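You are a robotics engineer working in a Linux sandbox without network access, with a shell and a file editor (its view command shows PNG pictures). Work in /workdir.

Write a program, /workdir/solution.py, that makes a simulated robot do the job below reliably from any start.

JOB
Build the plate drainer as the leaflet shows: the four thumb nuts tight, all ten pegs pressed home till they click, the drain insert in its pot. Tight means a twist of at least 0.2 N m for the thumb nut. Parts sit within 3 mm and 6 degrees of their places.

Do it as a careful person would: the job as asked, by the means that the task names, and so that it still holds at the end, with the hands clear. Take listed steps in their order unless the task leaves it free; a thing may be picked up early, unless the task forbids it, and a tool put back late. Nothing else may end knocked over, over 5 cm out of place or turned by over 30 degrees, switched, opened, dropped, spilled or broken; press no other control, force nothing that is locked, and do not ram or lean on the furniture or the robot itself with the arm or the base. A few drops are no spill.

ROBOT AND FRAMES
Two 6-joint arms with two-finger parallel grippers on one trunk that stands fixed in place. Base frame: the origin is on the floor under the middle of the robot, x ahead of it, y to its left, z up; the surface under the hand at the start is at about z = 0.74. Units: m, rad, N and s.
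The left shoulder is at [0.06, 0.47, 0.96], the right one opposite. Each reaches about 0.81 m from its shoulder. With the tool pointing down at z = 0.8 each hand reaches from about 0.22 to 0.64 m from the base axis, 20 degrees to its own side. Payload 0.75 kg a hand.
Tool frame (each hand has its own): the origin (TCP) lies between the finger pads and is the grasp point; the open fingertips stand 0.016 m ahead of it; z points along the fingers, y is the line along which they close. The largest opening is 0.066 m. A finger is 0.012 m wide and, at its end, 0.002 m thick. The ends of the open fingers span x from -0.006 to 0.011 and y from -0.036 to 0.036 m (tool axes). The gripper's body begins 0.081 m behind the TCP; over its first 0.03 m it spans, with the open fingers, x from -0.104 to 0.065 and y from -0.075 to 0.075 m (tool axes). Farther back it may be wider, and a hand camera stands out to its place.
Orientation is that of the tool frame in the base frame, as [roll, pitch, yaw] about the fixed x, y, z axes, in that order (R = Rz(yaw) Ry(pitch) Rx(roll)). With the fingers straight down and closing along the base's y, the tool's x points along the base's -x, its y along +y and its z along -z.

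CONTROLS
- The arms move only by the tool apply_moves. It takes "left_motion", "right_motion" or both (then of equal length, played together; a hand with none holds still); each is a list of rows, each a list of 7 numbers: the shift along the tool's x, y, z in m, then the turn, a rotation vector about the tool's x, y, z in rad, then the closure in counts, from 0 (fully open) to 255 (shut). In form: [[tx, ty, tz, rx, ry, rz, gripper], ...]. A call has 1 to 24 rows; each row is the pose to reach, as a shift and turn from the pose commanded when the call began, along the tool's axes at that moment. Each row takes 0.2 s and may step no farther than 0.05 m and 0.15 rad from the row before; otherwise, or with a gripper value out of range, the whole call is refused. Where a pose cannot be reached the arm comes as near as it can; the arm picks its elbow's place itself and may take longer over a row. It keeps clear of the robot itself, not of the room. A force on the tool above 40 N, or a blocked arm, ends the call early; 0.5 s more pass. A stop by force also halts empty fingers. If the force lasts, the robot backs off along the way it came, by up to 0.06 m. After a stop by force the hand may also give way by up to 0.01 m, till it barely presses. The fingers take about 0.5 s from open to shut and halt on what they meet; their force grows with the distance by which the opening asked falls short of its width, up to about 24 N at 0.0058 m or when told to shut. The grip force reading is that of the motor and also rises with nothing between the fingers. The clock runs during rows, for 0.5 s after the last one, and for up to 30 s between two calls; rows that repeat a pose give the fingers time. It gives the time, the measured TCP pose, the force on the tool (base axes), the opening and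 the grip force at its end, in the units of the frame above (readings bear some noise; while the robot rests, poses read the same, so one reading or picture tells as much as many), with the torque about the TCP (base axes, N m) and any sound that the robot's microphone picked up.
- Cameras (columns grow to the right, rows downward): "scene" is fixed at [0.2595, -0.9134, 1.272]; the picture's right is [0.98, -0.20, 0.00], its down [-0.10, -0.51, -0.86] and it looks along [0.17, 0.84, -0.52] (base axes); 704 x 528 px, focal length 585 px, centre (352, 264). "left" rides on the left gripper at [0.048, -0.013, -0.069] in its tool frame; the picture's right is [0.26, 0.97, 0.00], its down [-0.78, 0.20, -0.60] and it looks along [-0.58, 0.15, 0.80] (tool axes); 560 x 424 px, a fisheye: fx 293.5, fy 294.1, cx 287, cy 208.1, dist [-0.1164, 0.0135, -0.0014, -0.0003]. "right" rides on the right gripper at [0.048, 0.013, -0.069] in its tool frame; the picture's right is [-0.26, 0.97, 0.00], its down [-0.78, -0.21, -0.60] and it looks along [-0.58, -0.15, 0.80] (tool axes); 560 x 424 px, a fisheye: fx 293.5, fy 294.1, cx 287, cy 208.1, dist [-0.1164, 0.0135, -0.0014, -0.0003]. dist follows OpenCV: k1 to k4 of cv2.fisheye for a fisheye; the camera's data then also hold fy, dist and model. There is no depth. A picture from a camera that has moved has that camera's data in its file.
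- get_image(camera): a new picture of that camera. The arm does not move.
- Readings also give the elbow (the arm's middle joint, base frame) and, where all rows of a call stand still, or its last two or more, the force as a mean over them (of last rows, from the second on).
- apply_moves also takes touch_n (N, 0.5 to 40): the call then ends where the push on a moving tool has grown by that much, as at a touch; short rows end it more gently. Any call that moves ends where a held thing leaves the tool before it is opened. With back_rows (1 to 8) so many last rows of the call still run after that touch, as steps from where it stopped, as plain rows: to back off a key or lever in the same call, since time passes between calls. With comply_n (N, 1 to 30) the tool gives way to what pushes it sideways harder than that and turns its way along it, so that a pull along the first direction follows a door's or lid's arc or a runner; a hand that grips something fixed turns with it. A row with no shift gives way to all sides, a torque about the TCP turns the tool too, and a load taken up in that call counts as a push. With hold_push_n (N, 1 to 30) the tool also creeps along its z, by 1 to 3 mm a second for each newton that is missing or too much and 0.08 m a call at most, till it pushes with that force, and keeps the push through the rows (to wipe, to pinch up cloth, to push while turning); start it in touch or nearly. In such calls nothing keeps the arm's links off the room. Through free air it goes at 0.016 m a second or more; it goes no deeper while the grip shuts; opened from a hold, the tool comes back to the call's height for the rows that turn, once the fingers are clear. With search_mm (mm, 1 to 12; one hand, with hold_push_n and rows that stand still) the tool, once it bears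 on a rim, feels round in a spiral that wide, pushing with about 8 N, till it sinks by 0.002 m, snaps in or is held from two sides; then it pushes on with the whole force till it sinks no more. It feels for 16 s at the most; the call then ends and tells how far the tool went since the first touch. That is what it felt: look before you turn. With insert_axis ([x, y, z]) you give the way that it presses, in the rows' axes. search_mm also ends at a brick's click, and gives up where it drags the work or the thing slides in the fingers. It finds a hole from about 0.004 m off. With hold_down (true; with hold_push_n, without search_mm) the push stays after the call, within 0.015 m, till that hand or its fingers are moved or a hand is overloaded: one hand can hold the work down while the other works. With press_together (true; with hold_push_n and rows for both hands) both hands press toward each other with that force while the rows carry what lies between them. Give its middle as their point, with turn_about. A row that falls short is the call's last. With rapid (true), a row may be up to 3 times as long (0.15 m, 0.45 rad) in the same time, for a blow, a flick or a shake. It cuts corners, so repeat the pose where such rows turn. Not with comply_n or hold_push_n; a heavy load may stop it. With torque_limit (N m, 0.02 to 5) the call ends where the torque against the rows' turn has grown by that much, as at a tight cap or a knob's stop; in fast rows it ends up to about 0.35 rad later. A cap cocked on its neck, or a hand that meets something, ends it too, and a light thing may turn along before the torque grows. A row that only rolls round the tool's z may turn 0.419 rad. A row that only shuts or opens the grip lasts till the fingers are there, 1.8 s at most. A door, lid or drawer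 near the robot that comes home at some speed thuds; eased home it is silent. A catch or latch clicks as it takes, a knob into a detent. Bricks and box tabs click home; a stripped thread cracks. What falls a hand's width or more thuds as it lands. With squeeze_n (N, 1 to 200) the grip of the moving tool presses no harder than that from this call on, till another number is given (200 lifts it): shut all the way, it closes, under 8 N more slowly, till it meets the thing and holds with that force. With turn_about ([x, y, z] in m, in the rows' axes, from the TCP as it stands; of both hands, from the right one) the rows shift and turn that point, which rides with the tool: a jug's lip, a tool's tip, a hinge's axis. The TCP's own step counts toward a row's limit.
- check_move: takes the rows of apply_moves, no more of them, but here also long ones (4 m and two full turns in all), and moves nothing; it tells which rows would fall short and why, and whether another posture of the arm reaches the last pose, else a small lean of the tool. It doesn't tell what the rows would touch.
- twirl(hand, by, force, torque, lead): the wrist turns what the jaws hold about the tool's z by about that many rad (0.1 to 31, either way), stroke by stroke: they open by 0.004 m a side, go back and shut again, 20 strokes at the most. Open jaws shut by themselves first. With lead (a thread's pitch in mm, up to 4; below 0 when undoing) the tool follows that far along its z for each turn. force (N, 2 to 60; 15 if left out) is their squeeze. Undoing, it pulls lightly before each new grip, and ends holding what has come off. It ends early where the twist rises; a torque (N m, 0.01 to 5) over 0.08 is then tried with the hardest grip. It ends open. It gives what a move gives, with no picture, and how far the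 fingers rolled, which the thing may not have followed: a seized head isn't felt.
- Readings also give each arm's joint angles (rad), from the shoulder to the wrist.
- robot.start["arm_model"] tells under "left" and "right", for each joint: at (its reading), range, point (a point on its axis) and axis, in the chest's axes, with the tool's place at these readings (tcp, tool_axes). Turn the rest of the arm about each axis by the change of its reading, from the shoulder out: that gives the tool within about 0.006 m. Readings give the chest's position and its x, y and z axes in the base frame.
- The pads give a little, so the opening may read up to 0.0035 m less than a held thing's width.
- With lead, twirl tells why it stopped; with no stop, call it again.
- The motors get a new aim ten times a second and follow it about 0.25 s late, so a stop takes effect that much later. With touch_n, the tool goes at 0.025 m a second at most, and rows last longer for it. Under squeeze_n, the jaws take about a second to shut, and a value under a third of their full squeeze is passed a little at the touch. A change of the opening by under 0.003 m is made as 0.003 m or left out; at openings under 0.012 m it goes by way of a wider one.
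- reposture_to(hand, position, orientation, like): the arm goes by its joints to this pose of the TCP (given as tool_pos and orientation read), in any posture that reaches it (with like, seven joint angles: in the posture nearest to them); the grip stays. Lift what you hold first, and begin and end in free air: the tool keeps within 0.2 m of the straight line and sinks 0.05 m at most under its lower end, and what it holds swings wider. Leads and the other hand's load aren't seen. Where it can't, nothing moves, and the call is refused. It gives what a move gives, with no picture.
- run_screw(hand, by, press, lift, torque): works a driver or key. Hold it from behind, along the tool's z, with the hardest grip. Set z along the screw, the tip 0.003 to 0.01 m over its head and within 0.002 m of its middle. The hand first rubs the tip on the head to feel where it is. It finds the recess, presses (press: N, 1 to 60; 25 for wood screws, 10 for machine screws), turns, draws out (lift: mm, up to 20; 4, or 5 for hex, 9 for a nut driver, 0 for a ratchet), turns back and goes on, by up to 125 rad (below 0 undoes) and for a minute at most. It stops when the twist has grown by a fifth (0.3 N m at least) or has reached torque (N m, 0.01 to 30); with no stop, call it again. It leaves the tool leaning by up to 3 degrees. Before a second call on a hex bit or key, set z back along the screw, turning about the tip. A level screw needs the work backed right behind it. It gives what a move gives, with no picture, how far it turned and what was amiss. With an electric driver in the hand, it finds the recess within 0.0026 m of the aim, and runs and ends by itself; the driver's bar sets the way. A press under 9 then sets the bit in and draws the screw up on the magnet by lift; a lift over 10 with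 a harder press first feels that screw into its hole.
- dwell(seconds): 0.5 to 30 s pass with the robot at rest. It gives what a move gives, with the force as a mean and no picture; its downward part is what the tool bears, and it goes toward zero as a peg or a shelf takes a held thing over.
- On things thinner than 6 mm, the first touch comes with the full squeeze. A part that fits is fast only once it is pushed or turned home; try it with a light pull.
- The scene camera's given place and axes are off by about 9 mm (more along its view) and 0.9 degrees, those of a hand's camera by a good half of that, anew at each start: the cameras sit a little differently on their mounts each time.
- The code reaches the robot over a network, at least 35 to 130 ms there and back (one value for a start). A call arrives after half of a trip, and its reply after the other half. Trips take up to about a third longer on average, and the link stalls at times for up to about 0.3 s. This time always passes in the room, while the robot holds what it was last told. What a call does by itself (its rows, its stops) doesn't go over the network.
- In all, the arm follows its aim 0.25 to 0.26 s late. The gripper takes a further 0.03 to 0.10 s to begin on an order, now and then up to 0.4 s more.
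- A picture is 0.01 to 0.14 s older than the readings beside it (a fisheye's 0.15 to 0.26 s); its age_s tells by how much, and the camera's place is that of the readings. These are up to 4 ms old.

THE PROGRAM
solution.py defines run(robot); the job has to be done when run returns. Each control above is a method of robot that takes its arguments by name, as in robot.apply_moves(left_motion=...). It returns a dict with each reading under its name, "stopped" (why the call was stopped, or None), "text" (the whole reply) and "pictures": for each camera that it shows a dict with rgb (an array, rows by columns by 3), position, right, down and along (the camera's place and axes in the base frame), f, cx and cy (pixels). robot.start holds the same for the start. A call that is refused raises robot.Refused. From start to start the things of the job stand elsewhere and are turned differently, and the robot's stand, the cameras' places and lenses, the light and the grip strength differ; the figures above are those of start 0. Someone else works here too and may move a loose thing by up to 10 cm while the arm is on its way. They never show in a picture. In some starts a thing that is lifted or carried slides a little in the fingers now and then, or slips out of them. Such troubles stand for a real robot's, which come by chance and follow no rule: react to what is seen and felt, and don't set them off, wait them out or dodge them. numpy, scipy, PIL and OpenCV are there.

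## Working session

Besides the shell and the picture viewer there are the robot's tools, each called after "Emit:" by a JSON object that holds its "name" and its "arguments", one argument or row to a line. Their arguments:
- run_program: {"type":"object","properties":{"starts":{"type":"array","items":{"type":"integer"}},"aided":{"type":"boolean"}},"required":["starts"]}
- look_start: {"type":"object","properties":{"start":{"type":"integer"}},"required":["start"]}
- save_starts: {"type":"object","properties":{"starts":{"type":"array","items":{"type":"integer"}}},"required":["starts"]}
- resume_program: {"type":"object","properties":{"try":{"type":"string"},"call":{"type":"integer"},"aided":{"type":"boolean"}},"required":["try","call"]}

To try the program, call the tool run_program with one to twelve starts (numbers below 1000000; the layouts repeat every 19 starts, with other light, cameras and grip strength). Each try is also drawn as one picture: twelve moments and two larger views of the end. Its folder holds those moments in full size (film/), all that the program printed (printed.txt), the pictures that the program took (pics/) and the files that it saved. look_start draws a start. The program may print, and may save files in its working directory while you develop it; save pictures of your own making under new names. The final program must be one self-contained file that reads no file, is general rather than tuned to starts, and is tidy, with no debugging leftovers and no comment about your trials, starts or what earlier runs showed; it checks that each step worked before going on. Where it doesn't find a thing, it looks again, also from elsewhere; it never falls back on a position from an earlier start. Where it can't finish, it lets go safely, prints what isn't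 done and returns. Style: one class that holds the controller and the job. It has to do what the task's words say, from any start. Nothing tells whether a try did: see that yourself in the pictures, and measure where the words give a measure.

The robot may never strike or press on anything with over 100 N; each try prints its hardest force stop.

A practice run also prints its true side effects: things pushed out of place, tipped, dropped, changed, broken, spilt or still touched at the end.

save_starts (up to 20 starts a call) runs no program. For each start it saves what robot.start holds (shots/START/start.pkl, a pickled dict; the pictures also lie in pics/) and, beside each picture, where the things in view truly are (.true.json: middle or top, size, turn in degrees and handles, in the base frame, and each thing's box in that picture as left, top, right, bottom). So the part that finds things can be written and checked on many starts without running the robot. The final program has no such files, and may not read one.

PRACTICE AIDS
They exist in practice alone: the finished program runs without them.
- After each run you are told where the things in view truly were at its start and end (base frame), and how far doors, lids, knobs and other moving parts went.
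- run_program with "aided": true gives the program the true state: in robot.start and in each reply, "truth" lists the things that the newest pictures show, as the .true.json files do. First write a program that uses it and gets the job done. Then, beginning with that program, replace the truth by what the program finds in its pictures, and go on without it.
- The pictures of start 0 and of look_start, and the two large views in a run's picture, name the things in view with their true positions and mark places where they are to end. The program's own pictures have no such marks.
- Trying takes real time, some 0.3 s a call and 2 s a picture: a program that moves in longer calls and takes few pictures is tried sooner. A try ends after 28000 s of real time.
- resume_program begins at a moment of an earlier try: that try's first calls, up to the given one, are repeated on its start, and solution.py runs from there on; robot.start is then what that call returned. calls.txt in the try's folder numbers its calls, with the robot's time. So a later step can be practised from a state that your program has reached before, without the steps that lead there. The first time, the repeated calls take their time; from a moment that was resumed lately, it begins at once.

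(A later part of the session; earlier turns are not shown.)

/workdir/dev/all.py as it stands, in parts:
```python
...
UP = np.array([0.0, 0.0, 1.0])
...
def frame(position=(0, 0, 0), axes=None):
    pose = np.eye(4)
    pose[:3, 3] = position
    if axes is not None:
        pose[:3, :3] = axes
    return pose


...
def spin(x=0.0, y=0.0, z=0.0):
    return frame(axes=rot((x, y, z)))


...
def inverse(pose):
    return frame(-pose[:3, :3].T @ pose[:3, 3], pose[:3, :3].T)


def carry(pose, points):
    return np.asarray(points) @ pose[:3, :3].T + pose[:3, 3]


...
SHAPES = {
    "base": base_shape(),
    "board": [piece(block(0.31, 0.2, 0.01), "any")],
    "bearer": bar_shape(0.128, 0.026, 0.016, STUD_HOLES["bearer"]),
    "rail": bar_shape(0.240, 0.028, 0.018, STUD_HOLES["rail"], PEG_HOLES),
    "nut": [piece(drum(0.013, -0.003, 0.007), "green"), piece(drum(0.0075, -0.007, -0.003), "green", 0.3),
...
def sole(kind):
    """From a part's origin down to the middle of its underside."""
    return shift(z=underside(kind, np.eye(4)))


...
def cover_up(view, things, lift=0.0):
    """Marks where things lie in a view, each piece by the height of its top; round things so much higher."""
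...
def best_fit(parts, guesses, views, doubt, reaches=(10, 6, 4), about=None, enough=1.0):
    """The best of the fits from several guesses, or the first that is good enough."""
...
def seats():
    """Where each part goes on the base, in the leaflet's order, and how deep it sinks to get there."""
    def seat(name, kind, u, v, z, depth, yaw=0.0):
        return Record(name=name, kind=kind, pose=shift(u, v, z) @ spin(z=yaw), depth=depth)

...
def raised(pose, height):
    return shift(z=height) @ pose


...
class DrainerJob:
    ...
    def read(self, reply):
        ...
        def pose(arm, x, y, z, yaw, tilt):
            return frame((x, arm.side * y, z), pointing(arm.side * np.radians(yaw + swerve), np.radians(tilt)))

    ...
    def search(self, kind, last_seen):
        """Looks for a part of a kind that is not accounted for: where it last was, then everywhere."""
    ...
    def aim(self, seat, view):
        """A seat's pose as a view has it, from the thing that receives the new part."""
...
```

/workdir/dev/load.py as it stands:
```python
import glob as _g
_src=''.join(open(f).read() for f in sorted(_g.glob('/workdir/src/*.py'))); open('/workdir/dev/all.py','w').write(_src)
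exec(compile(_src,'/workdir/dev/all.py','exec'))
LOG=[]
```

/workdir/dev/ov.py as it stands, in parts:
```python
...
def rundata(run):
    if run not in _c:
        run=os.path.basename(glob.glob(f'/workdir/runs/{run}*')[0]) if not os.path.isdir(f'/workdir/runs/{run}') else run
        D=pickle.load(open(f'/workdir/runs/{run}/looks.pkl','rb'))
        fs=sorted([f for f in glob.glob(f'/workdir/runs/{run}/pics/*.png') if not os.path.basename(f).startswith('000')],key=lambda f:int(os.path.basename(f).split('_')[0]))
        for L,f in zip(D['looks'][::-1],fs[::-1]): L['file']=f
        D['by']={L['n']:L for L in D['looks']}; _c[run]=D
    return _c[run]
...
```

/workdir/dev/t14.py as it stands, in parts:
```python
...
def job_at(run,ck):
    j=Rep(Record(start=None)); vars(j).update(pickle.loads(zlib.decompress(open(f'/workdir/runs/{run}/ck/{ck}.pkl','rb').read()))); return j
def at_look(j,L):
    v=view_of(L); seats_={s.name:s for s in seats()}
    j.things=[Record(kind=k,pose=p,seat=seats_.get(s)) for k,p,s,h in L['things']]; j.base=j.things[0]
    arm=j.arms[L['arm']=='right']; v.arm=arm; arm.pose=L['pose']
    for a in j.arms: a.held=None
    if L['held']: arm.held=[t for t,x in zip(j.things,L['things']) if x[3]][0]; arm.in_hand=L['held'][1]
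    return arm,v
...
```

View /workdir/v/s.png

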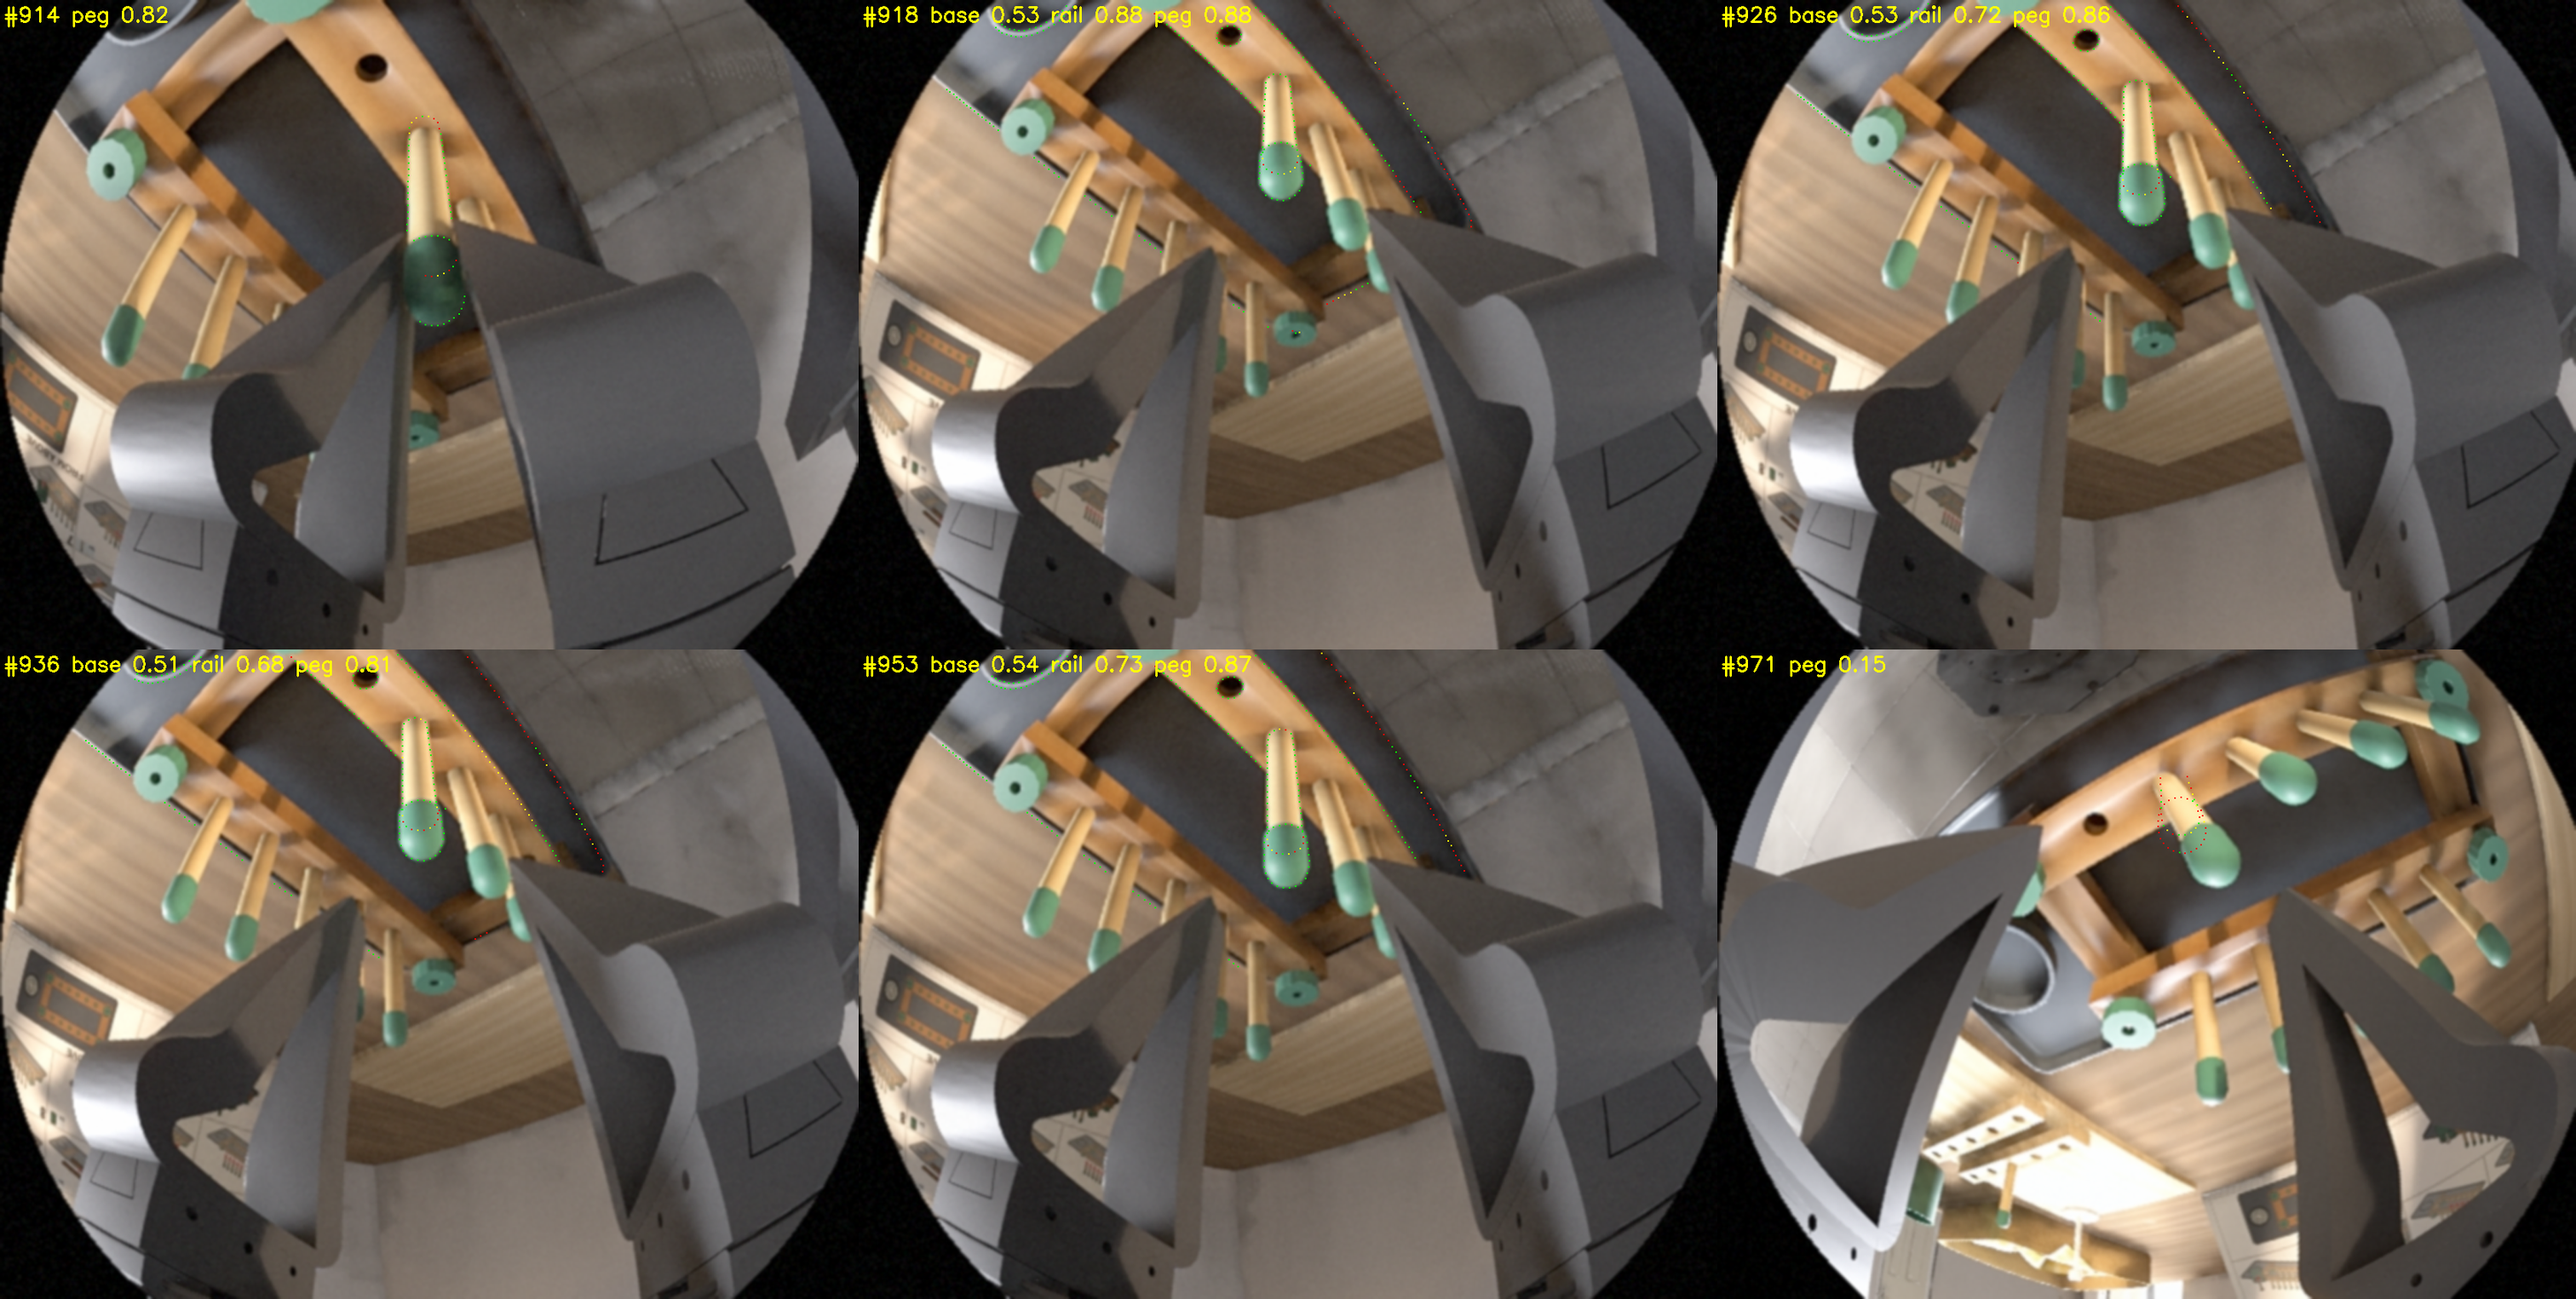

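```bash
cd /workdir && cat dev/t14.py | head -40; cat dev/harness.py; awk '/> install peg 4 of the near row/{f=1} f' runs/053_start71/log.txt | grep -v '#\|  e(' | grep -E '^ {0,4}[<>-]' | cut -c1-150 | sed -n '40,140p'
```

```text
exec(open('/workdir/dev/rp.py').read())
import zlib
np.set_printoptions(precision=4,suppress=True,linewidth=200)
def job_at(run,ck):
    j=Rep(Record(start=None)); vars(j).update(pickle.loads(zlib.decompress(open(f'/workdir/runs/{run}/ck/{ck}.pkl','rb').read()))); return j
def at_look(j,L):
    v=view_of(L); seats_={s.name:s for s in seats()}
    j.things=[Record(kind=k,pose=p,seat=seats_.get(s)) for k,p,s,h in L['things']]; j.base=j.things[0]
    arm=j.arms[L['arm']=='right']; v.arm=arm; arm.pose=L['pose']
    for a in j.arms: a.held=None
    if L['held']: arm.held=[t for t,x in zip(j.things,L['things']) if x[3]][0]; arm.in_hand=L['held'][1]
    return arm,v
if __name__=='__main__':
    D=rundata('039_start42'); j=job_at('039_start42',263)
    V=[at_look(j,D['by'][n])[1] for n in (283,285,287)]; t0=time.time()
    print('edge nut',[(t.pose[:3,3],np.degrees(lean(t.pose))) for t in discover('nut',1,V,j.things,j.ground,.56)],time.time()-t0)
    D=rundata('039_start38'); j=job_at('039_start38',848); seat=seats()[-1]
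    for L in D['looks']:
        if L['n']>848 and 'things' in L:
            arm,v=at_look(j,L); ins=j.of_kind('insert')
            if arm.held and size(arm.held.pose[:2,3]-(j.base.pose@seat.pose)[:2,3])<.02:
                g=arm.in_hand; s=j.sight_held(arm,v); r=fit(SHAPES['insert'],arm.in_hand,[Record(lens=v.lens,rgb=v.rgb,cover=v.hand,camera=arm.mount)],[.001]*3+[.01]*3,(4,))
                print(L['n'],'held',s,'%.2f'%r.score,r.scores,gap(g,arm.in_hand)*1000)
            elif ins and size(ins[0].pose[:2,3]-(j.base.pose@seat.pose)[:2,3])<.01:
                j.look=lambda a:v; j.move=lambda *a,**k:None
                try: print(L['n'],'standing',j.standing(arm,ins[0],seat))
                except InterruptedError: print(L['n'],'standing ASTRAY')


# ======== development harness (not part of the final file)
import os, pickle, zlib, time, traceback
LOG = []
np.set_printoptions(precision=4, suppress=True, linewidth=220)
OUT = open("log.txt", "w", buffering=1)
S = Record(n=0, t=0.0, depth=0, looks=[], truth=None, job=None, calls=[], moves=[], t0=time.time())
def say(*a): OUT.write("  " * S.depth + " ".join(map(str, a)) + "\n")
def mm(v): return "(" + ",".join("%.1f" % (1000 * x) for x in v) + ")"
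def brief(a):
    if isinstance(a, Record):
        if hasattr(a, "side"): return a.name
        if hasattr(a, "depth"): return a.name
        if hasattr(a, "kind"): return "%s@%s l%d" % (a.kind, mm(a.pose[:3, 3]), np.degrees(lean(a.pose)))
        if hasattr(a, "grip"): return "%s a%.2f r%.1f o%.0f c%.1f" % (a.arm.name, a.grip.family[1], a.grip.family[0], a.grip.opening * 1000, a.cost)
        return "."
    if isinstance(a, np.ndarray): return mm(a[:3, 3]) + "l%d" % np.degrees(lean(a)) if a.shape == (4, 4) else str(a) if a.size < 7 else "."
    if isinstance(a, (list, dict, tuple)): return "."
    if isinstance(a, float): return "%.4g" % a
    return str(a)
class Proxy:
    def __init__(s, robot): s._r = robot; s.start = robot.start; s.Refused = robot.Refused
    def __getattr__(s, name):
        def call(**kw):
            try: r = getattr(s._r, name)(**kw)
            except s.Refused as e:
                say("REFUSED", name, e); raise
            S.n += 1
            if "truth" in r: S.truth = r["truth"]
            if name == "get_image" and (r.get("heard") or "heard" in r["text"]): say("#%d image HEARD" % S.n, r.get("heard"), r["text"][-200:])
            if name == "get_image" and not getattr(S, "shown", 0): S.shown = 1; say("image keys", list(r), repr(r["text"][:300]))
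            if "time_s" in r and name != "get_image":
                S.t = r["time_s"]; hs = [h for h in ("left", "right") if h + "_motion" in kw or kw.get("hand") == h]
                o = "#%d %.1f %s" % (S.n, S.t, name[:3])
                for h in hs:
                    arm = S.job.arms[h == "right"]; P = frame(r[h + "_tool_pos"], Rotation.from_euler("xyz", r[h + "_orientation"]).as_matrix())
                    q, st = backward(inverse(arm.shoulder) @ P); T = arm.root @ forward(q[0] + arm.offsets)[0]
                    o += " %s%s %s s%.3f q5=%.2f F%s Tz%.2f w%.1f" % (h[0].upper(), len(kw.get(h + "_motion", [])), mm(T[:3, 3]), st[0], q[0][5], np.round(r[h + "_wrist_force"]).astype(int).tolist(), np.dot(r[h + "_ft_torque"], P[:3, 2]), 1000 * r[h + "_grip_width"])
                if r.get("stopped"): o += " STOP " + str(r["stopped"])[:150]
                if "short by" in r["text"]: o += " SHORT " + r["text"][max(r["text"].find("short by") - 40, 0):][:160].replace("\n", " ")
                if r.get("heard"): o += " HEARD " + str(r["heard"])
                say(o); S.calls.append((S.n, name, kw, {k: v for k, v in r.items() if k not in ("pictures", "truth")}))
            return r
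        return call
_fit = fit
def fit(parts, pose, views, *a, **k):
    r = _fit(parts, pose, views, *a, **k)
    if S.looks and len(views) == 1 and views[0].rgb is S.rgb:
        kind = next((k for k, v in SHAPES.items() if v is parts), None)
        S.looks[-1]["fits"].append(dict(kind=kind, guess=pose, pose=r.pose, score=r.score, count=r.count, camera=views[0].camera, scores=r.scores))
    return r
S.rgb = None
def dump():
    pickle.dump(dict(looks=S.looks, calls=S.calls, moves=S.moves), open("looks.pkl", "wb"))
class Dev(DrainerJob):
    def picture(s, arm):
        v = DrainerJob.picture(s, arm); S.rgb = v.rgb
        S.looks.append(dict(n=S.n, arm=arm.name, lens=v.lens, given=v.given, reading=v.reading, width=v.width, truth=S.truth, fits=[]))
        return v
    def look(s, arm):
        v = DrainerJob.look(s, arm)
        S.looks[-1].update(camera=v.camera, mount=arm.mount, pose=arm.pose, held=arm.held and (arm.held.kind, arm.in_hand), things=[(t.kind, t.pose, t.seat and t.seat.name, t is arm.held) for t in s.things])
        say("look #%d" % S.n); return v
    def move(s, arm, goals, **k):
        q0 = arm.joints; r = DrainerJob.move(s, arm, goals, **k); e = gap(goals[-1], arm.pose)
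        S.moves.append(dict(n=S.n, arm=arm.name, q0=q0, q=arm.joints, aim=backward(inverse(arm.shoulder) @ arm.command)[0][0], want=backward(inverse(arm.root) @ goals[-1])[0][0] - arm.offsets, way=arm.way, k=k, e=e, done=r, held=arm.held and arm.held.kind))
        say("   e" + mm(e[:3]), "".join(map(str, arm.way))); return r
    def checkpoint(s):
        os.makedirs("ck", exist_ok=True)
        open("ck/%d.pkl" % S.n, "wb").write(zlib.compress(pickle.dumps({k: v for k, v in vars(s).items() if k != "robot" and not callable(v)}), 1)); dump()
        say("CHECKPOINT", S.n, "t %.0f wall %.0f" % (S.t, time.time() - S.t0))
def traced(name, short):
    inner = getattr(Dev, name)
    def outer(s, *a, **k):
        head = name + " " + " ".join(x for x in map(brief, a) if x != ".")
        if name == "install" or (name == "bring_base" and not getattr(S, "brought", 0) and not setattr(S, "brought", 1)) or (name in CFG.get("ck", ())): s.checkpoint()
        if name == "install" and (CFG.get("stop") and CFG["stop"] in a[0].name): raise LookupError("dev stop")
        if name == "install" and any(x in a[0].name for x in CFG.get("skip", ())): return
        if name == "install": S.seat_t = S.t
        if name == "pick" and S.t - getattr(S, "seat_t", S.t) > 520: raise LookupError("dev time limit")
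        if not short: say(">", head)
        f0 = len(S.looks[-1]["fits"]) if S.looks else 0; l0 = len(S.looks)
        S.depth += 1
        err = None
        try: r = inner(s, *a, **k)
        except InterruptedError as e: err = e; r = "ASTRAY"
        finally: S.depth -= 1
        if short:
            fits = S.looks[-1]["fits"][f0:] if len(S.looks) == l0 and l0 else []
            best = max(fits, key=lambda f: f["score"], default=None)
            say("-", head, "=", brief(r), "" if not best else "[%d fits s%.2f n%d d%s r%s]" % (len(fits), best["score"], best["count"], mm(gap(fits[0]["guess"], best["pose"])[:3]), mm(gap(fits[0]["guess"], best["pose"])[3:])))
        else: say("<", name, brief(r))
        if err: raise err
        return r
    setattr(Dev, name, outer)
for n in "bring_base install pick put_down restage set_aside drag find_base fit_in enter lodge sink screw tighten press check line_up find_again search let_go prepare wiggle travel swivel make_room start retire turn_over".split():
    if hasattr(Dev, n): traced(n, False)
for n in "sight_base sight_loose sight_held aim standing".split():
    if hasattr(Dev, n): traced(n, True)
def run(robot):
    p = Proxy(robot)
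    if CFG.get("resume"):
        job = Dev.__new__(Dev); vars(job).update(pickle.loads(zlib.decompress(open(CFG["resume"], "rb").read()))); job.robot = p
        S.n = int(os.path.basename(CFG["resume"])[:-4]); job.prepare = lambda: None
        if CFG.get("nodrag"): job.bring_base = lambda: None
        for a in job.arms: a.setbacks = getattr(a, "setbacks", [])
        if not hasattr(job, "place"): job.place = job.work_place()
    else: job = Dev(p)
    S.job = job
    try:
        if CFG.get("script"): exec(open(CFG["script"]).read(), {**globals(), "job": job})
        else: job.run()
    except Exception:
        say(traceback.format_exc()); print(traceback.format_exc()[-700:])
    dump(); print("calls %d sim %.0f wall %.0f" % (S.n, S.t, time.time() - S.t0))
    < travel True
    > travel left (391.7,43.2,900.0)l11
    < travel True
    > travel left (391.7,43.2,900.0)l11
    < travel True
  < find_base None
  > search peg [0.3479 0.0553 0.809 ]
    > travel left (347.9,55.3,940.0)l11
    < travel True
    > travel left (347.9,55.3,900.0)l11
    < travel True
    > travel left (347.9,55.3,940.0)l11
    < travel True
  < search None
  > pick peg@(526.2,-260.1,793.0) l0 right a-0.26 r0.0 o30 c1.1
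    > travel right (529.2,-259.3,870.0)l14
    < travel True
    - sight_loose peg@(526.2,-260.1,793.0) l0 = None [1 fits s0.56 n66 d(-2.9,0.6,-0.4) r(0.3,-2.2,0.6)]
  < pick True
  > fit_in right peg 4 of the near row
    > start right peg 4 of the near row
    < start False
    > swivel right -0.52
    < swivel None
    > start right peg 4 of the near row
    < start False
    > swivel right -0.52
    < swivel None
    > start right peg 4 of the near row
    < start True
  < fit_in None
  > press peg@(348.2,55.6,814.6) l0 peg 4 of the near row
    > travel right (346.9,53.3,895.1)l17
    < travel True
    - standing right peg@(348.2,55.6,814.6) l0 peg 4 of the near row = 0.01267 
    > travel right (346.7,53.3,889.5)l17
    < travel True
    - standing right peg@(348.0,55.6,809.0) l0 peg 4 of the near row = 0.01384 
    > travel right (347.7,53.4,889.5)l17
    < travel True
    - standing right peg@(349.0,55.6,809.0) l0 peg 4 of the near row = 0.01348 
  < press False
  > press peg@(348.2,55.5,809.0) l0 peg 4 of the near row
    > travel right (347.0,53.2,889.5)l17
    < travel True
    - standing right peg@(348.2,55.5,809.0) l0 peg 4 of the near row = 0.01307 
    > travel right (346.6,53.1,889.5)l17
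    < travel True
    - standing right peg@(347.8,55.4,809.0) l0 peg 4 of the near row = 0.01358 
    > travel right (347.0,53.1,889.5)l17
    < travel True
    - standing right peg@(348.3,55.4,809.0) l0 peg 4 of the near row = 0.01318 
  < press False
  > pick peg@(348.2,55.4,809.0) l0 left a0.00 r0.0 o30 c2.3
    > travel left (350.6,52.3,885.0)l0
    < travel True
    - sight_loose peg@(348.2,55.4,809.0) l0 = ASTRAY [5 fits s0.15 n51 d(-1.1,5.4,-0.1) r(-1.4,-0.8,0.2)]
  < pick ASTRAY
  > find_base 
    > travel left (392.0,43.5,900.0)l11
    < travel True
    > travel left (392.0,43.5,900.0)l11
    < travel True
    > travel left (392.0,43.5,900.0)l11
    < travel True
  < find_base None
  > search peg [0.3482 0.0554 0.809 ]
    > travel left (348.2,55.4,940.0)l11
    < travel True
    > travel left (348.2,55.4,900.0)l11
    < travel True
    > travel left (348.2,55.4,940.0)l11
    < travel True
  < search None
  > restage peg@(326.4,89.1,750.3) l88
  < restage False
  > make_room peg@(326.4,89.1,750.3) l88
  < make_room ASTRAY
  > find_base 
    > travel left (392.2,43.8,900.0)l11
    < travel True
    > travel left (392.2,43.8,900.0)l11
    < travel True
    > travel left (392.2,43.8,900.0)l11
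    < travel True
  < find_base None
  > search peg [0.3264 0.0891 0.7503]
    > travel left (326.4,89.1,900.0)l11
    < travel True
    > travel left (326.4,89.1,900.0)l11
    < travel True
    > travel left (326.4,89.1,900.0)l11
    < travel True
  < search None
  > restage peg@(326.8,88.8,751.0) l88
  < restage False
  > make_room peg@(326.8,88.8,751.0) l88
  < make_room ASTRAY
  > find_base 
    > travel left (392.3,43.8,900.0)l11
    < travel True
```

```bash
cd /workdir && cat > dev/t40.py <<'EOF'
exec(open('/workdir/dev/t14.py').read().split("if __name__")[0])
run='053_start71'; D=rundata(run); j=job_at(run,890); seat=[s for s in seats() if s.name=='peg 4 of the near row'][0]
def V(n):
    arm,v=at_look(j,D['by'][n]); g=j.aim(seat,v); v.goal=g if g is not None else j.base.pose@seat.pose
    cover_up(v,[t for t in j.things if t.seat]); return v
for ns in ((971,),(962,),(918,),(980,),(982,),(984,),(973,),(975,),(977,),(962,971),(980,982,984),(973,975,977)):
    vs=[V(n) for n in ns]; goal=vs[0].goal
    for v in vs[1:]: v.camera=goal@inverse(v.goal)@v.camera
    mouth=(goal@sole('peg'))[:3,3]+UP*seat.depth
    gs=[frame(mouth)@spin(*t)@frame(-mouth)@raised(goal,h) for h in (.004,.01) for t in [(0,0)]+[(.15*np.cos(a),.15*np.sin(a)) for a in np.arange(8)*np.pi/4]]
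    b=best_fit(SHAPES['peg'],gs,vs,[.0005,.0005,.004,.1,.1,.01],(14,8,4),mouth)
    print(ns,'score %.2f'%b.score,'centre',(b.pose[:3,3]-goal[:3,3])*1000,'axis',b.pose[:3,2],'dome',(carry(b.pose,[0,0,.0365])-carry(goal,[0,0,.0365]))*1000,'foot',(carry(b.pose,[0,0,-.0425])-mouth)*1000)
EOF
./py dev/t40.py; ./py dev/ov.py 053_start71 973 975 977 980 982 984 -c 3 -s 0.7
```

```text
(971,) score 0.84 centre [ 3.1373  3.9076 11.8093] axis [0.0826 0.0954 0.992 ] dome [ 6.0955  7.4276 11.5174] foot [-0.3071 -0.191  -1.3508]
(962,) score 0.88 centre [ 2.1973  0.9418 12.0617] axis [0.0557 0.0269 0.9981] dome [ 4.1956  1.8901 11.9918] foot [-0.1296 -0.1625 -1.3568]
(918,) score 0.87 centre [-0.6842 -1.5244 11.4398] axis [-0.0191 -0.0453  0.9988] dome [-1.3212 -2.888  11.3969] foot [ 0.0574  0.0632 -2.0102]
(980,) score 0.86 centre [4.5588 3.798  9.7486] axis [0.1167 0.0965 0.9885] dome [8.8388 7.3516 9.3279] foot [-0.4247 -0.3396 -3.2615]
(982,) score 0.81 centre [ 3.1229  4.087  11.1259] axis [0.0801 0.1019 0.9916] dome [ 6.0125  7.8392 10.8182] foot [-0.2417 -0.2821 -2.0159]
(984,) score 0.85 centre [ 3.4245  3.045  11.3188] axis [0.0886 0.0771 0.9931] dome [ 6.6351  5.889  11.0661] foot [-0.3138 -0.2664 -1.8869]
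(973,) score 0.85 centre [4.2886 3.7685 9.5889] axis [0.1091 0.0958 0.9894] dome [8.2926 7.3055 9.2021] foot [-0.3737 -0.3499 -3.4608]
(975,) score 0.83 centre [4.3874 3.5378 9.1878] axis [0.1122 0.0903 0.9896] dome [8.4945 6.8534 8.8073] foot [-0.3948 -0.3228 -3.8691]
(977,) score 0.85 centre [4.2345 2.6173 8.9261] axis [0.1066 0.0659 0.9921] dome [8.1325 5.0946 8.6385] foot [-0.3044 -0.2671 -4.2389]
(962, 971) score 0.61 centre [4.1313 3.1967 6.4073] axis [0.1072 0.0835 0.9907] dome [8.0075 6.2102 6.0688] foot [-0.382  -0.3122 -6.6986]
(980, 982, 984) score 0.74 centre [4.3009 3.3343 6.5621] axis [0.1109 0.0849 0.9902] dome [8.3681 6.4661 6.2045] foot [-0.435  -0.3123 -6.5215]
(973, 975, 977) score 0.74 centre [3.9898 2.9757 5.1963] axis [0.1188 0.09   0.9888] dome [8.3479 6.3019 4.7885] foot [-1.0847 -0.8972 -7.8289]
```

View /workdir/v/s.png

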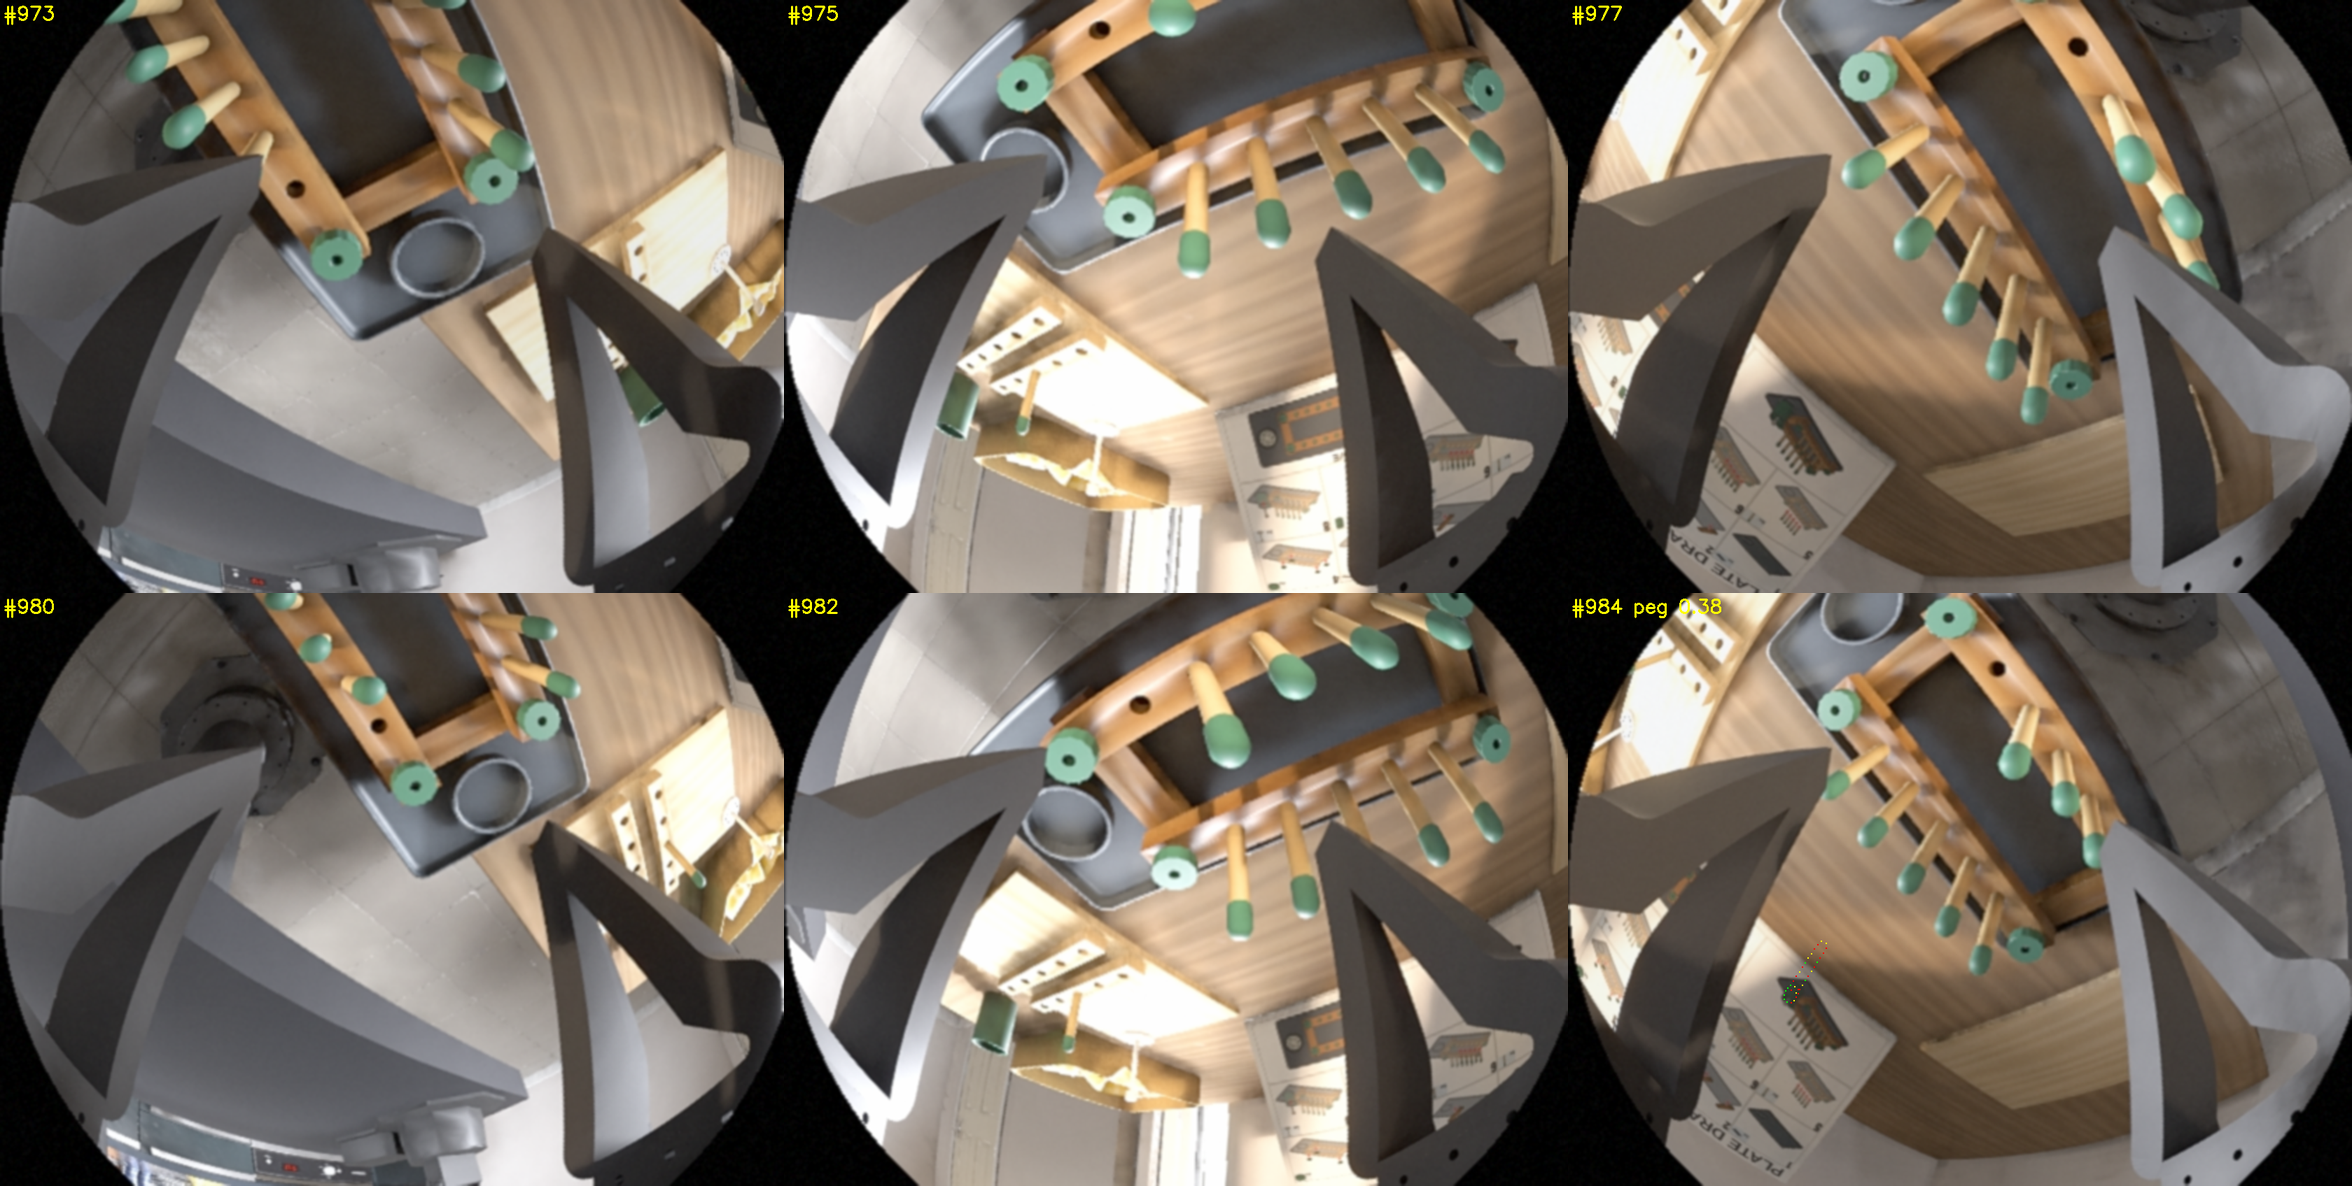

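```bash
cd /workdir && cat dev/rp.py; cat > dev/t41.py <<'EOF'
import re,glob,numpy as np
for f in sorted(glob.glob('/workdir/runs/04[4-9]_*/log.txt')+glob.glob('/workdir/runs/053_*/log.txt')):
    T=open(f).read(); out=[]
    for m in re.finditer(r'> press peg@\(([^)]*)\) l\d+ (.*?)\n(.*?)< press (\w+)',T,re.S):
        z0=float(m[1].split(',')[2]); body=m[3]
        tries=re.split(r'> travel ',body)[1:]
        for k,t in enumerate(tries):
            tilt=re.match(r'\w+ \([^)]*\)l(\d+)',t)[1]
            aim=re.search(r'- aim .*? = \(([^)]*)\)',t); st=re.search(r'- standing .*= ([-\d.e]+)',t)
            if not aim or not st: continue
            gz=float(aim[1].split(',')[2]); rest=t[st.end():]
            zs=[(float(a.split(',')[2]),int(fz),'snap' in h) for a,fz,h in re.findall(r'#\d+ [\d.]+ app \w+ \(([^)]*)\) s\S+ q5=\S+ F\[-?\d+, -?\d+, (-?\d+)\](.*)',rest)]
            home=gz+36.5+21.8*np.cos(np.radians(int(tilt)))+4*np.sin(np.radians(int(tilt)))*0
            c=[(z-home,fz,s) for z,fz,s in zs if fz>5 or s]
            out.append('%s%s lodge %.1f seen %.1f t%s: %s'%(m[2][4]+m[2][13],'*'*k,z0-809,float(st[1])*1000,tilt,' '.join('%.1f/%d%s'%(a,b,'!'*s) for a,b,s in c)))
    print(f.split('/')[-2]); print('\n'.join('   '+o for o in out))
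EOF
./py dev/t41.py | head -150
```

```text
"""offline replay of the survey: calibrate + take_stock"""
import sys,glob,os,pickle,json,time
sys.path.insert(0,'/workdir/dev')
_argv=sys.argv; sys.argv=sys.argv[:1]
exec(open('/workdir/dev/ov.py').read().split("if __name__")[0]); sys.argv=_argv
import multiprocessing as mp
class Rep(DrainerJob):
    def read(s,r):
        for a in s.arms: a.reading=np.eye(4)
def surveyed(run):
    j=Rep(Record(start=None)); V=[]
    if os.path.exists(f'/workdir/runs/{run}/looks.pkl'): Ls=rundata(run)['looks'][:26]
    else:
        import data; Ls=[]
        for h in ('left','right'):
            for d in [d for d in data.load(run)[1] if d['h']==h][:13]:
                Ls.append(dict(file=d['f'],lens={k:d['c'][k] for k in ('f','fy','cx','cy','dist')},width=d['w'],given=d['C'],reading=d['tool'],arm=h))
    for L in Ls:
        v=view_of({k:x for k,x in L.items() if k!='camera'}); v.arm=j.arms[L['arm']=='right']; V.append(v)
    return j,V
def allruns():
    R={}
    for d in sorted(glob.glob('/workdir/runs/0*')):
        r=os.path.basename(d); n=int(r[:3])
        if n in (18,19) or (n>=39 and 'resume' not in open(d+'/solution.py').read().split('CFG = ')[-1].split('\n')[0] and os.path.exists(d+'/looks.pkl')): R[int(r[9:])]=r
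    return list(R.values())
044_start39

044_start43

044_start46
   1f lodge 6.2 seen 11.4 t5: 3.8/15 -0.5/12!
   1f* lodge 6.2 seen 7.0 t5: 
   2f lodge 5.7 seen 8.5 t11: 4.5/11 3.9/14 -0.1/15!
   2f* lodge 5.7 seen 6.8 t11: 
   3f lodge 5.6 seen 8.3 t17: 4.8/12 4.0/9 -0.0/15!
   3f* lodge 5.6 seen 3.5 t17: 
   4f lodge 5.7 seen 11.1 t11: 3.6/9 2.1/12 -2.1/16!
   4f* lodge 5.7 seen 4.0 t11: 
   5f lodge 6.3 seen 11.1 t5: 3.1/9 1.0/13 -3.0/17!
   5f* lodge 6.3 seen 7.0 t5: 
   1n lodge 6.2 seen 8.7 t0: 5.1/14 0.1/19!
   1n* lodge 6.2 seen 4.0 t0: 
   2n lodge 6.3 seen 8.0 t17: 6.1/10 1.1/10!
   2n* lodge 6.3 seen 3.9 t17: 
   3n lodge 6.7 seen 11.6 t5: 4.7/7 3.4/11 -1.2/16!
   3n* lodge 6.7 seen 3.7 t5: 
   4n lodge 5.6 seen 4.0 t0: 3.5/9 1.8/16 -1.0/22 -3.2/31!
   4n* lodge 5.6 seen 4.0 t0: 
   5n lodge 5.0 seen 11.3 t0: 1.5/10 1.5/11 -3.1/18!
   5n* lodge 5.0 seen 7.4 t0: -1.1/8
   5n** lodge 5.0 seen 3.9 t0: 
044_start49
   1f lodge 8.0 seen 7.8 t5: 5.7/8 3.8/11 -0.2/20!
   1f* lodge 8.0 seen 3.4 t5: 
   2f lodge 7.2 seen 7.8 t11: 6.9/9 5.8/11 1.1/15!
   2f* lodge 7.2 seen 3.4 t11: 
   3f lodge 6.7 seen 8.4 t17: 4.0/7 3.4/10 -1.2/15!
   3f* lodge 6.7 seen 4.0 t17: 
   4f lodge 7.5 seen 8.4 t17: 4.8/8 3.2/12 -1.1/15!
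   4f* lodge 7.5 seen 4.0 t17: 
   5f lodge 7.8 seen 7.8 t11: 3.5/10 1.8/9 -1.3/15!
   5f* lodge 7.8 seen 6.8 t11: 
   1n lodge 7.0 seen 7.9 t0: 5.1/12 4.5/14 0.4/17!
   1n* lodge 7.0 seen 3.7 t0: 
   2n lodge 7.2 seen 8.2 t0: 5.7/11 4.7/14 0.4/17!
   2n* lodge 7.2 seen 3.9 t0: 
   3n lodge 7.5 seen 10.6 t17: 
   3n* lodge 7.5 seen 8.4 t17: 2.4/6 1.9/13 1.5/20 0.9/24 -3.3/30!
   3n** lodge 7.5 seen 3.9 t17: 
   4n lodge 8.0 seen 11.1 t11: 3.2/10 2.4/11 -2.0/18!
   4n* lodge 8.0 seen 7.0 t5: 
   5n lodge 8.5 seen 11.6 t0: 2.9/8 2.1/11 -2.3/17!
   5n* lodge 8.5 seen 7.4 t0: -0.4/6
   5n** lodge 8.5 seen 4.1 t0: 
045_start39

046_start52
   1f lodge 6.0 seen 11.7 t0: 3.9/13 -0.1/16!
   1f* lodge 6.0 seen 7.3 t0: -0.2/12
   1f** lodge 6.0 seen 7.3 t0: 0.1/7
   1f lodge 0.0 seen 3.9 t0: 
   2f lodge 6.5 seen 8.2 t5: 4.9/9 4.4/11 -0.2/16!
   2f* lodge 6.5 seen 3.5 t5: 
   3f lodge 7.0 seen 7.6 t11: 5.4/11 4.4/14 -0.1/16!
   3f* lodge 7.0 seen 3.0 t11: 
   4f lodge 6.9 seen 4.5 t17: 6.0/9 4.4/10 1.0/16!
   4f* lodge 6.9 seen 3.2 t11: 
   5f lodge 6.7 seen 7.7 t17: 2.2/6 0.4/13 -4.0/14!
   5f* lodge 6.7 seen 3.2 t17: 
   1n lodge 5.9 seen 11.6 t0: 4.7/8 3.5/14 -0.7/17!
   1n* lodge 5.9 seen 7.5 t0: 
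   1n** lodge 5.9 seen 7.3 t0: 0.1/6
   1n lodge 0.0 seen 3.8 t0: 
   2n lodge 6.8 seen 11.9 t0: 5.6/10 4.2/13 0.2/16!
   2n* lodge 6.8 seen 7.4 t0: 0.2/6
   2n** lodge 6.8 seen 3.8 t0: 
   3n lodge 6.1 seen 12.0 t0: 5.9/9 5.7/13 5.0/20 4.3/23 -0.3/29!
   3n* lodge 6.1 seen 7.5 t0: 0.1/8
   3n** lodge 6.1 seen 7.6 t0: -0.2/8
   3n lodge 0.0 seen 7.5 t0: 0.0/8
   3n* lodge 0.0 seen 7.4 t0: 
   3n** lodge 0.0 seen 7.4 t0: 0.6/7
   3n lodge 2.1 seen 8.1 t0: 2.5/8
   3n* lodge 2.1 seen 7.6 t0: 0.9/6
   3n** lodge 2.1 seen 7.6 t0: 0.8/7
   3n lodge 0.0 seen 7.9 t0: 2.0/8
   3n* lodge 0.0 seen 7.6 t0: 0.5/8
   3n** lodge 0.0 seen 7.4 t0: 0.3/7
   3n lodge 3.5 seen 11.3 t0: 1.6/10
   3n* lodge 3.5 seen 8.2 t0: 2.3/8
   3n** lodge 3.5 seen 7.7 t0: 0.9/6
   3n lodge 0.0 seen 8.1 t0: 2.1/8
   3n* lodge 0.0 seen 7.6 t0: 0.7/6
   3n** lodge 0.0 seen 7.5 t0: 0.4/7
   3n lodge 4.1 seen 12.3 t0: 4.6/12
   3n* lodge 4.1 seen 12.1 t0: 4.4/11
   3n** lodge 4.1 seen 12.1 t0: 4.6/12
   3n lodge 0.0 seen 12.1 t0: 4.6/10
   3n* lodge 0.0 seen 12.2 t0: 4.7/10
   3n** lodge 0.0 seen 12.1 t0: 4.7/11
046_start54

046_start55
   1f lodge 7.2 seen 8.3 t0: 4.4/8 4.0/14 3.4/19 -1.3/22!
   1f* lodge 7.2 seen 7.2 t0: 0.4/7
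   1f** lodge 7.2 seen 4.0 t0: 
   2f lodge 6.3 seen 8.2 t0: 4.4/11 3.7/13 -0.5/18!
   2f* lodge 6.3 seen 3.8 t0: 
   3f lodge 7.0 seen 7.9 t5: 4.5/11 3.5/13 -1.0/19!
   3f* lodge 7.0 seen 3.7 t0: 
   4f lodge 7.3 seen 11.5 t17: 3.6/10 2.4/16 -1.7/22!
   4f* lodge 7.3 seen 3.8 t17: 
   5f lodge 6.2 seen 7.8 t17: 4.9/9 3.5/10 -0.8/16!
   5f* lodge 6.2 seen 3.5 t17: 
   1n lodge 8.0 seen 11.5 t0: 4.4/12 -0.4/12!
   1n* lodge 8.0 seen 3.9 t0: 
   2n lodge 8.7 seen 11.5 t0: 3.2/11 -2.2/10!
   2n* lodge 8.7 seen 3.9 t0: 
   3n lodge 6.7 seen 11.6 t0: 3.7/8 2.9/13 -1.1/15!
   3n* lodge 6.7 seen 7.6 t0: 0.5/8
   3n** lodge 6.7 seen 7.5 t0: 0.2/9
   3n lodge 0.0 seen 7.5 t0: 0.0/7
   3n* lodge 0.0 seen 7.3 t0: 
   3n** lodge 0.0 seen 7.5 t0: 
   3n lodge 2.5 seen 8.2 t0: 1.8/8
   3n* lodge 2.5 seen 8.0 t0: 1.3/7
   3n** lodge 2.5 seen 11.5 t0: 2.4/7
   3n lodge 0.0 seen 8.2 t0: 1.7/9
   3n* lodge 0.0 seen 7.9 t0: 1.1/9
   3n** lodge 0.0 seen 8.0 t0: 1.3/7
   3n lodge 3.3 seen 8.5 t0: 3.5/10
   3n* lodge 3.3 seen 11.6 t0: 2.7/9
   3n** lodge 3.3 seen 8.3 t0: 2.3/8
   3n lodge 0.0 seen 8.4 t0: 2.7/8
   3n* lodge 0.0 seen 8.1 t0: 0.8/8
   3n** lodge 0.0 seen 7.8 t0: 1.1/7
   3n lodge 1.3 seen 7.6 t0: 0.3/6
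   3n* lodge 1.3 seen 7.8 t0: 1.5/9
   3n** lodge 1.3 seen 4.0 t0: 
   4n lodge 9.2 seen 11.5 t17: 3.2/8 2.0/15 -2.7/14!
   4n* lodge 9.2 seen 4.0 t17: 
   5n lodge 7.5 seen 7.9 t11: 2.0/9 -3.7/12!
   5n* lodge 7.5 seen 3.7 t5: 
046_start59
   1f lodge 5.4 seen 8.4 t0: 5.0/12 4.9/15 0.3/18!
   1f* lodge 5.4 seen 4.0 t0: 
   2f lodge 6.8 seen 11.3 t5: 5.8/7 0.4/15!
   2f* lodge 6.8 seen 3.9 t5: 
   3f lodge 6.3 seen 10.9 t17: 3.7/11 -0.5/11!
   3f* lodge 6.3 seen 3.4 t17: 
   4f lodge 6.7 seen 11.4 t11: 3.5/11 2.7/11 -1.3/16!
   4f* lodge 6.7 seen 3.6 t11: 
   5f lodge 6.5 seen 11.2 t5: 1.8/8 1.4/13 -2.9/15!
   5f* lodge 6.5 seen 3.8 t5: 
   1n lodge 6.2 seen 8.5 t0: 5.0/11 4.5/14 -0.1/21!
```

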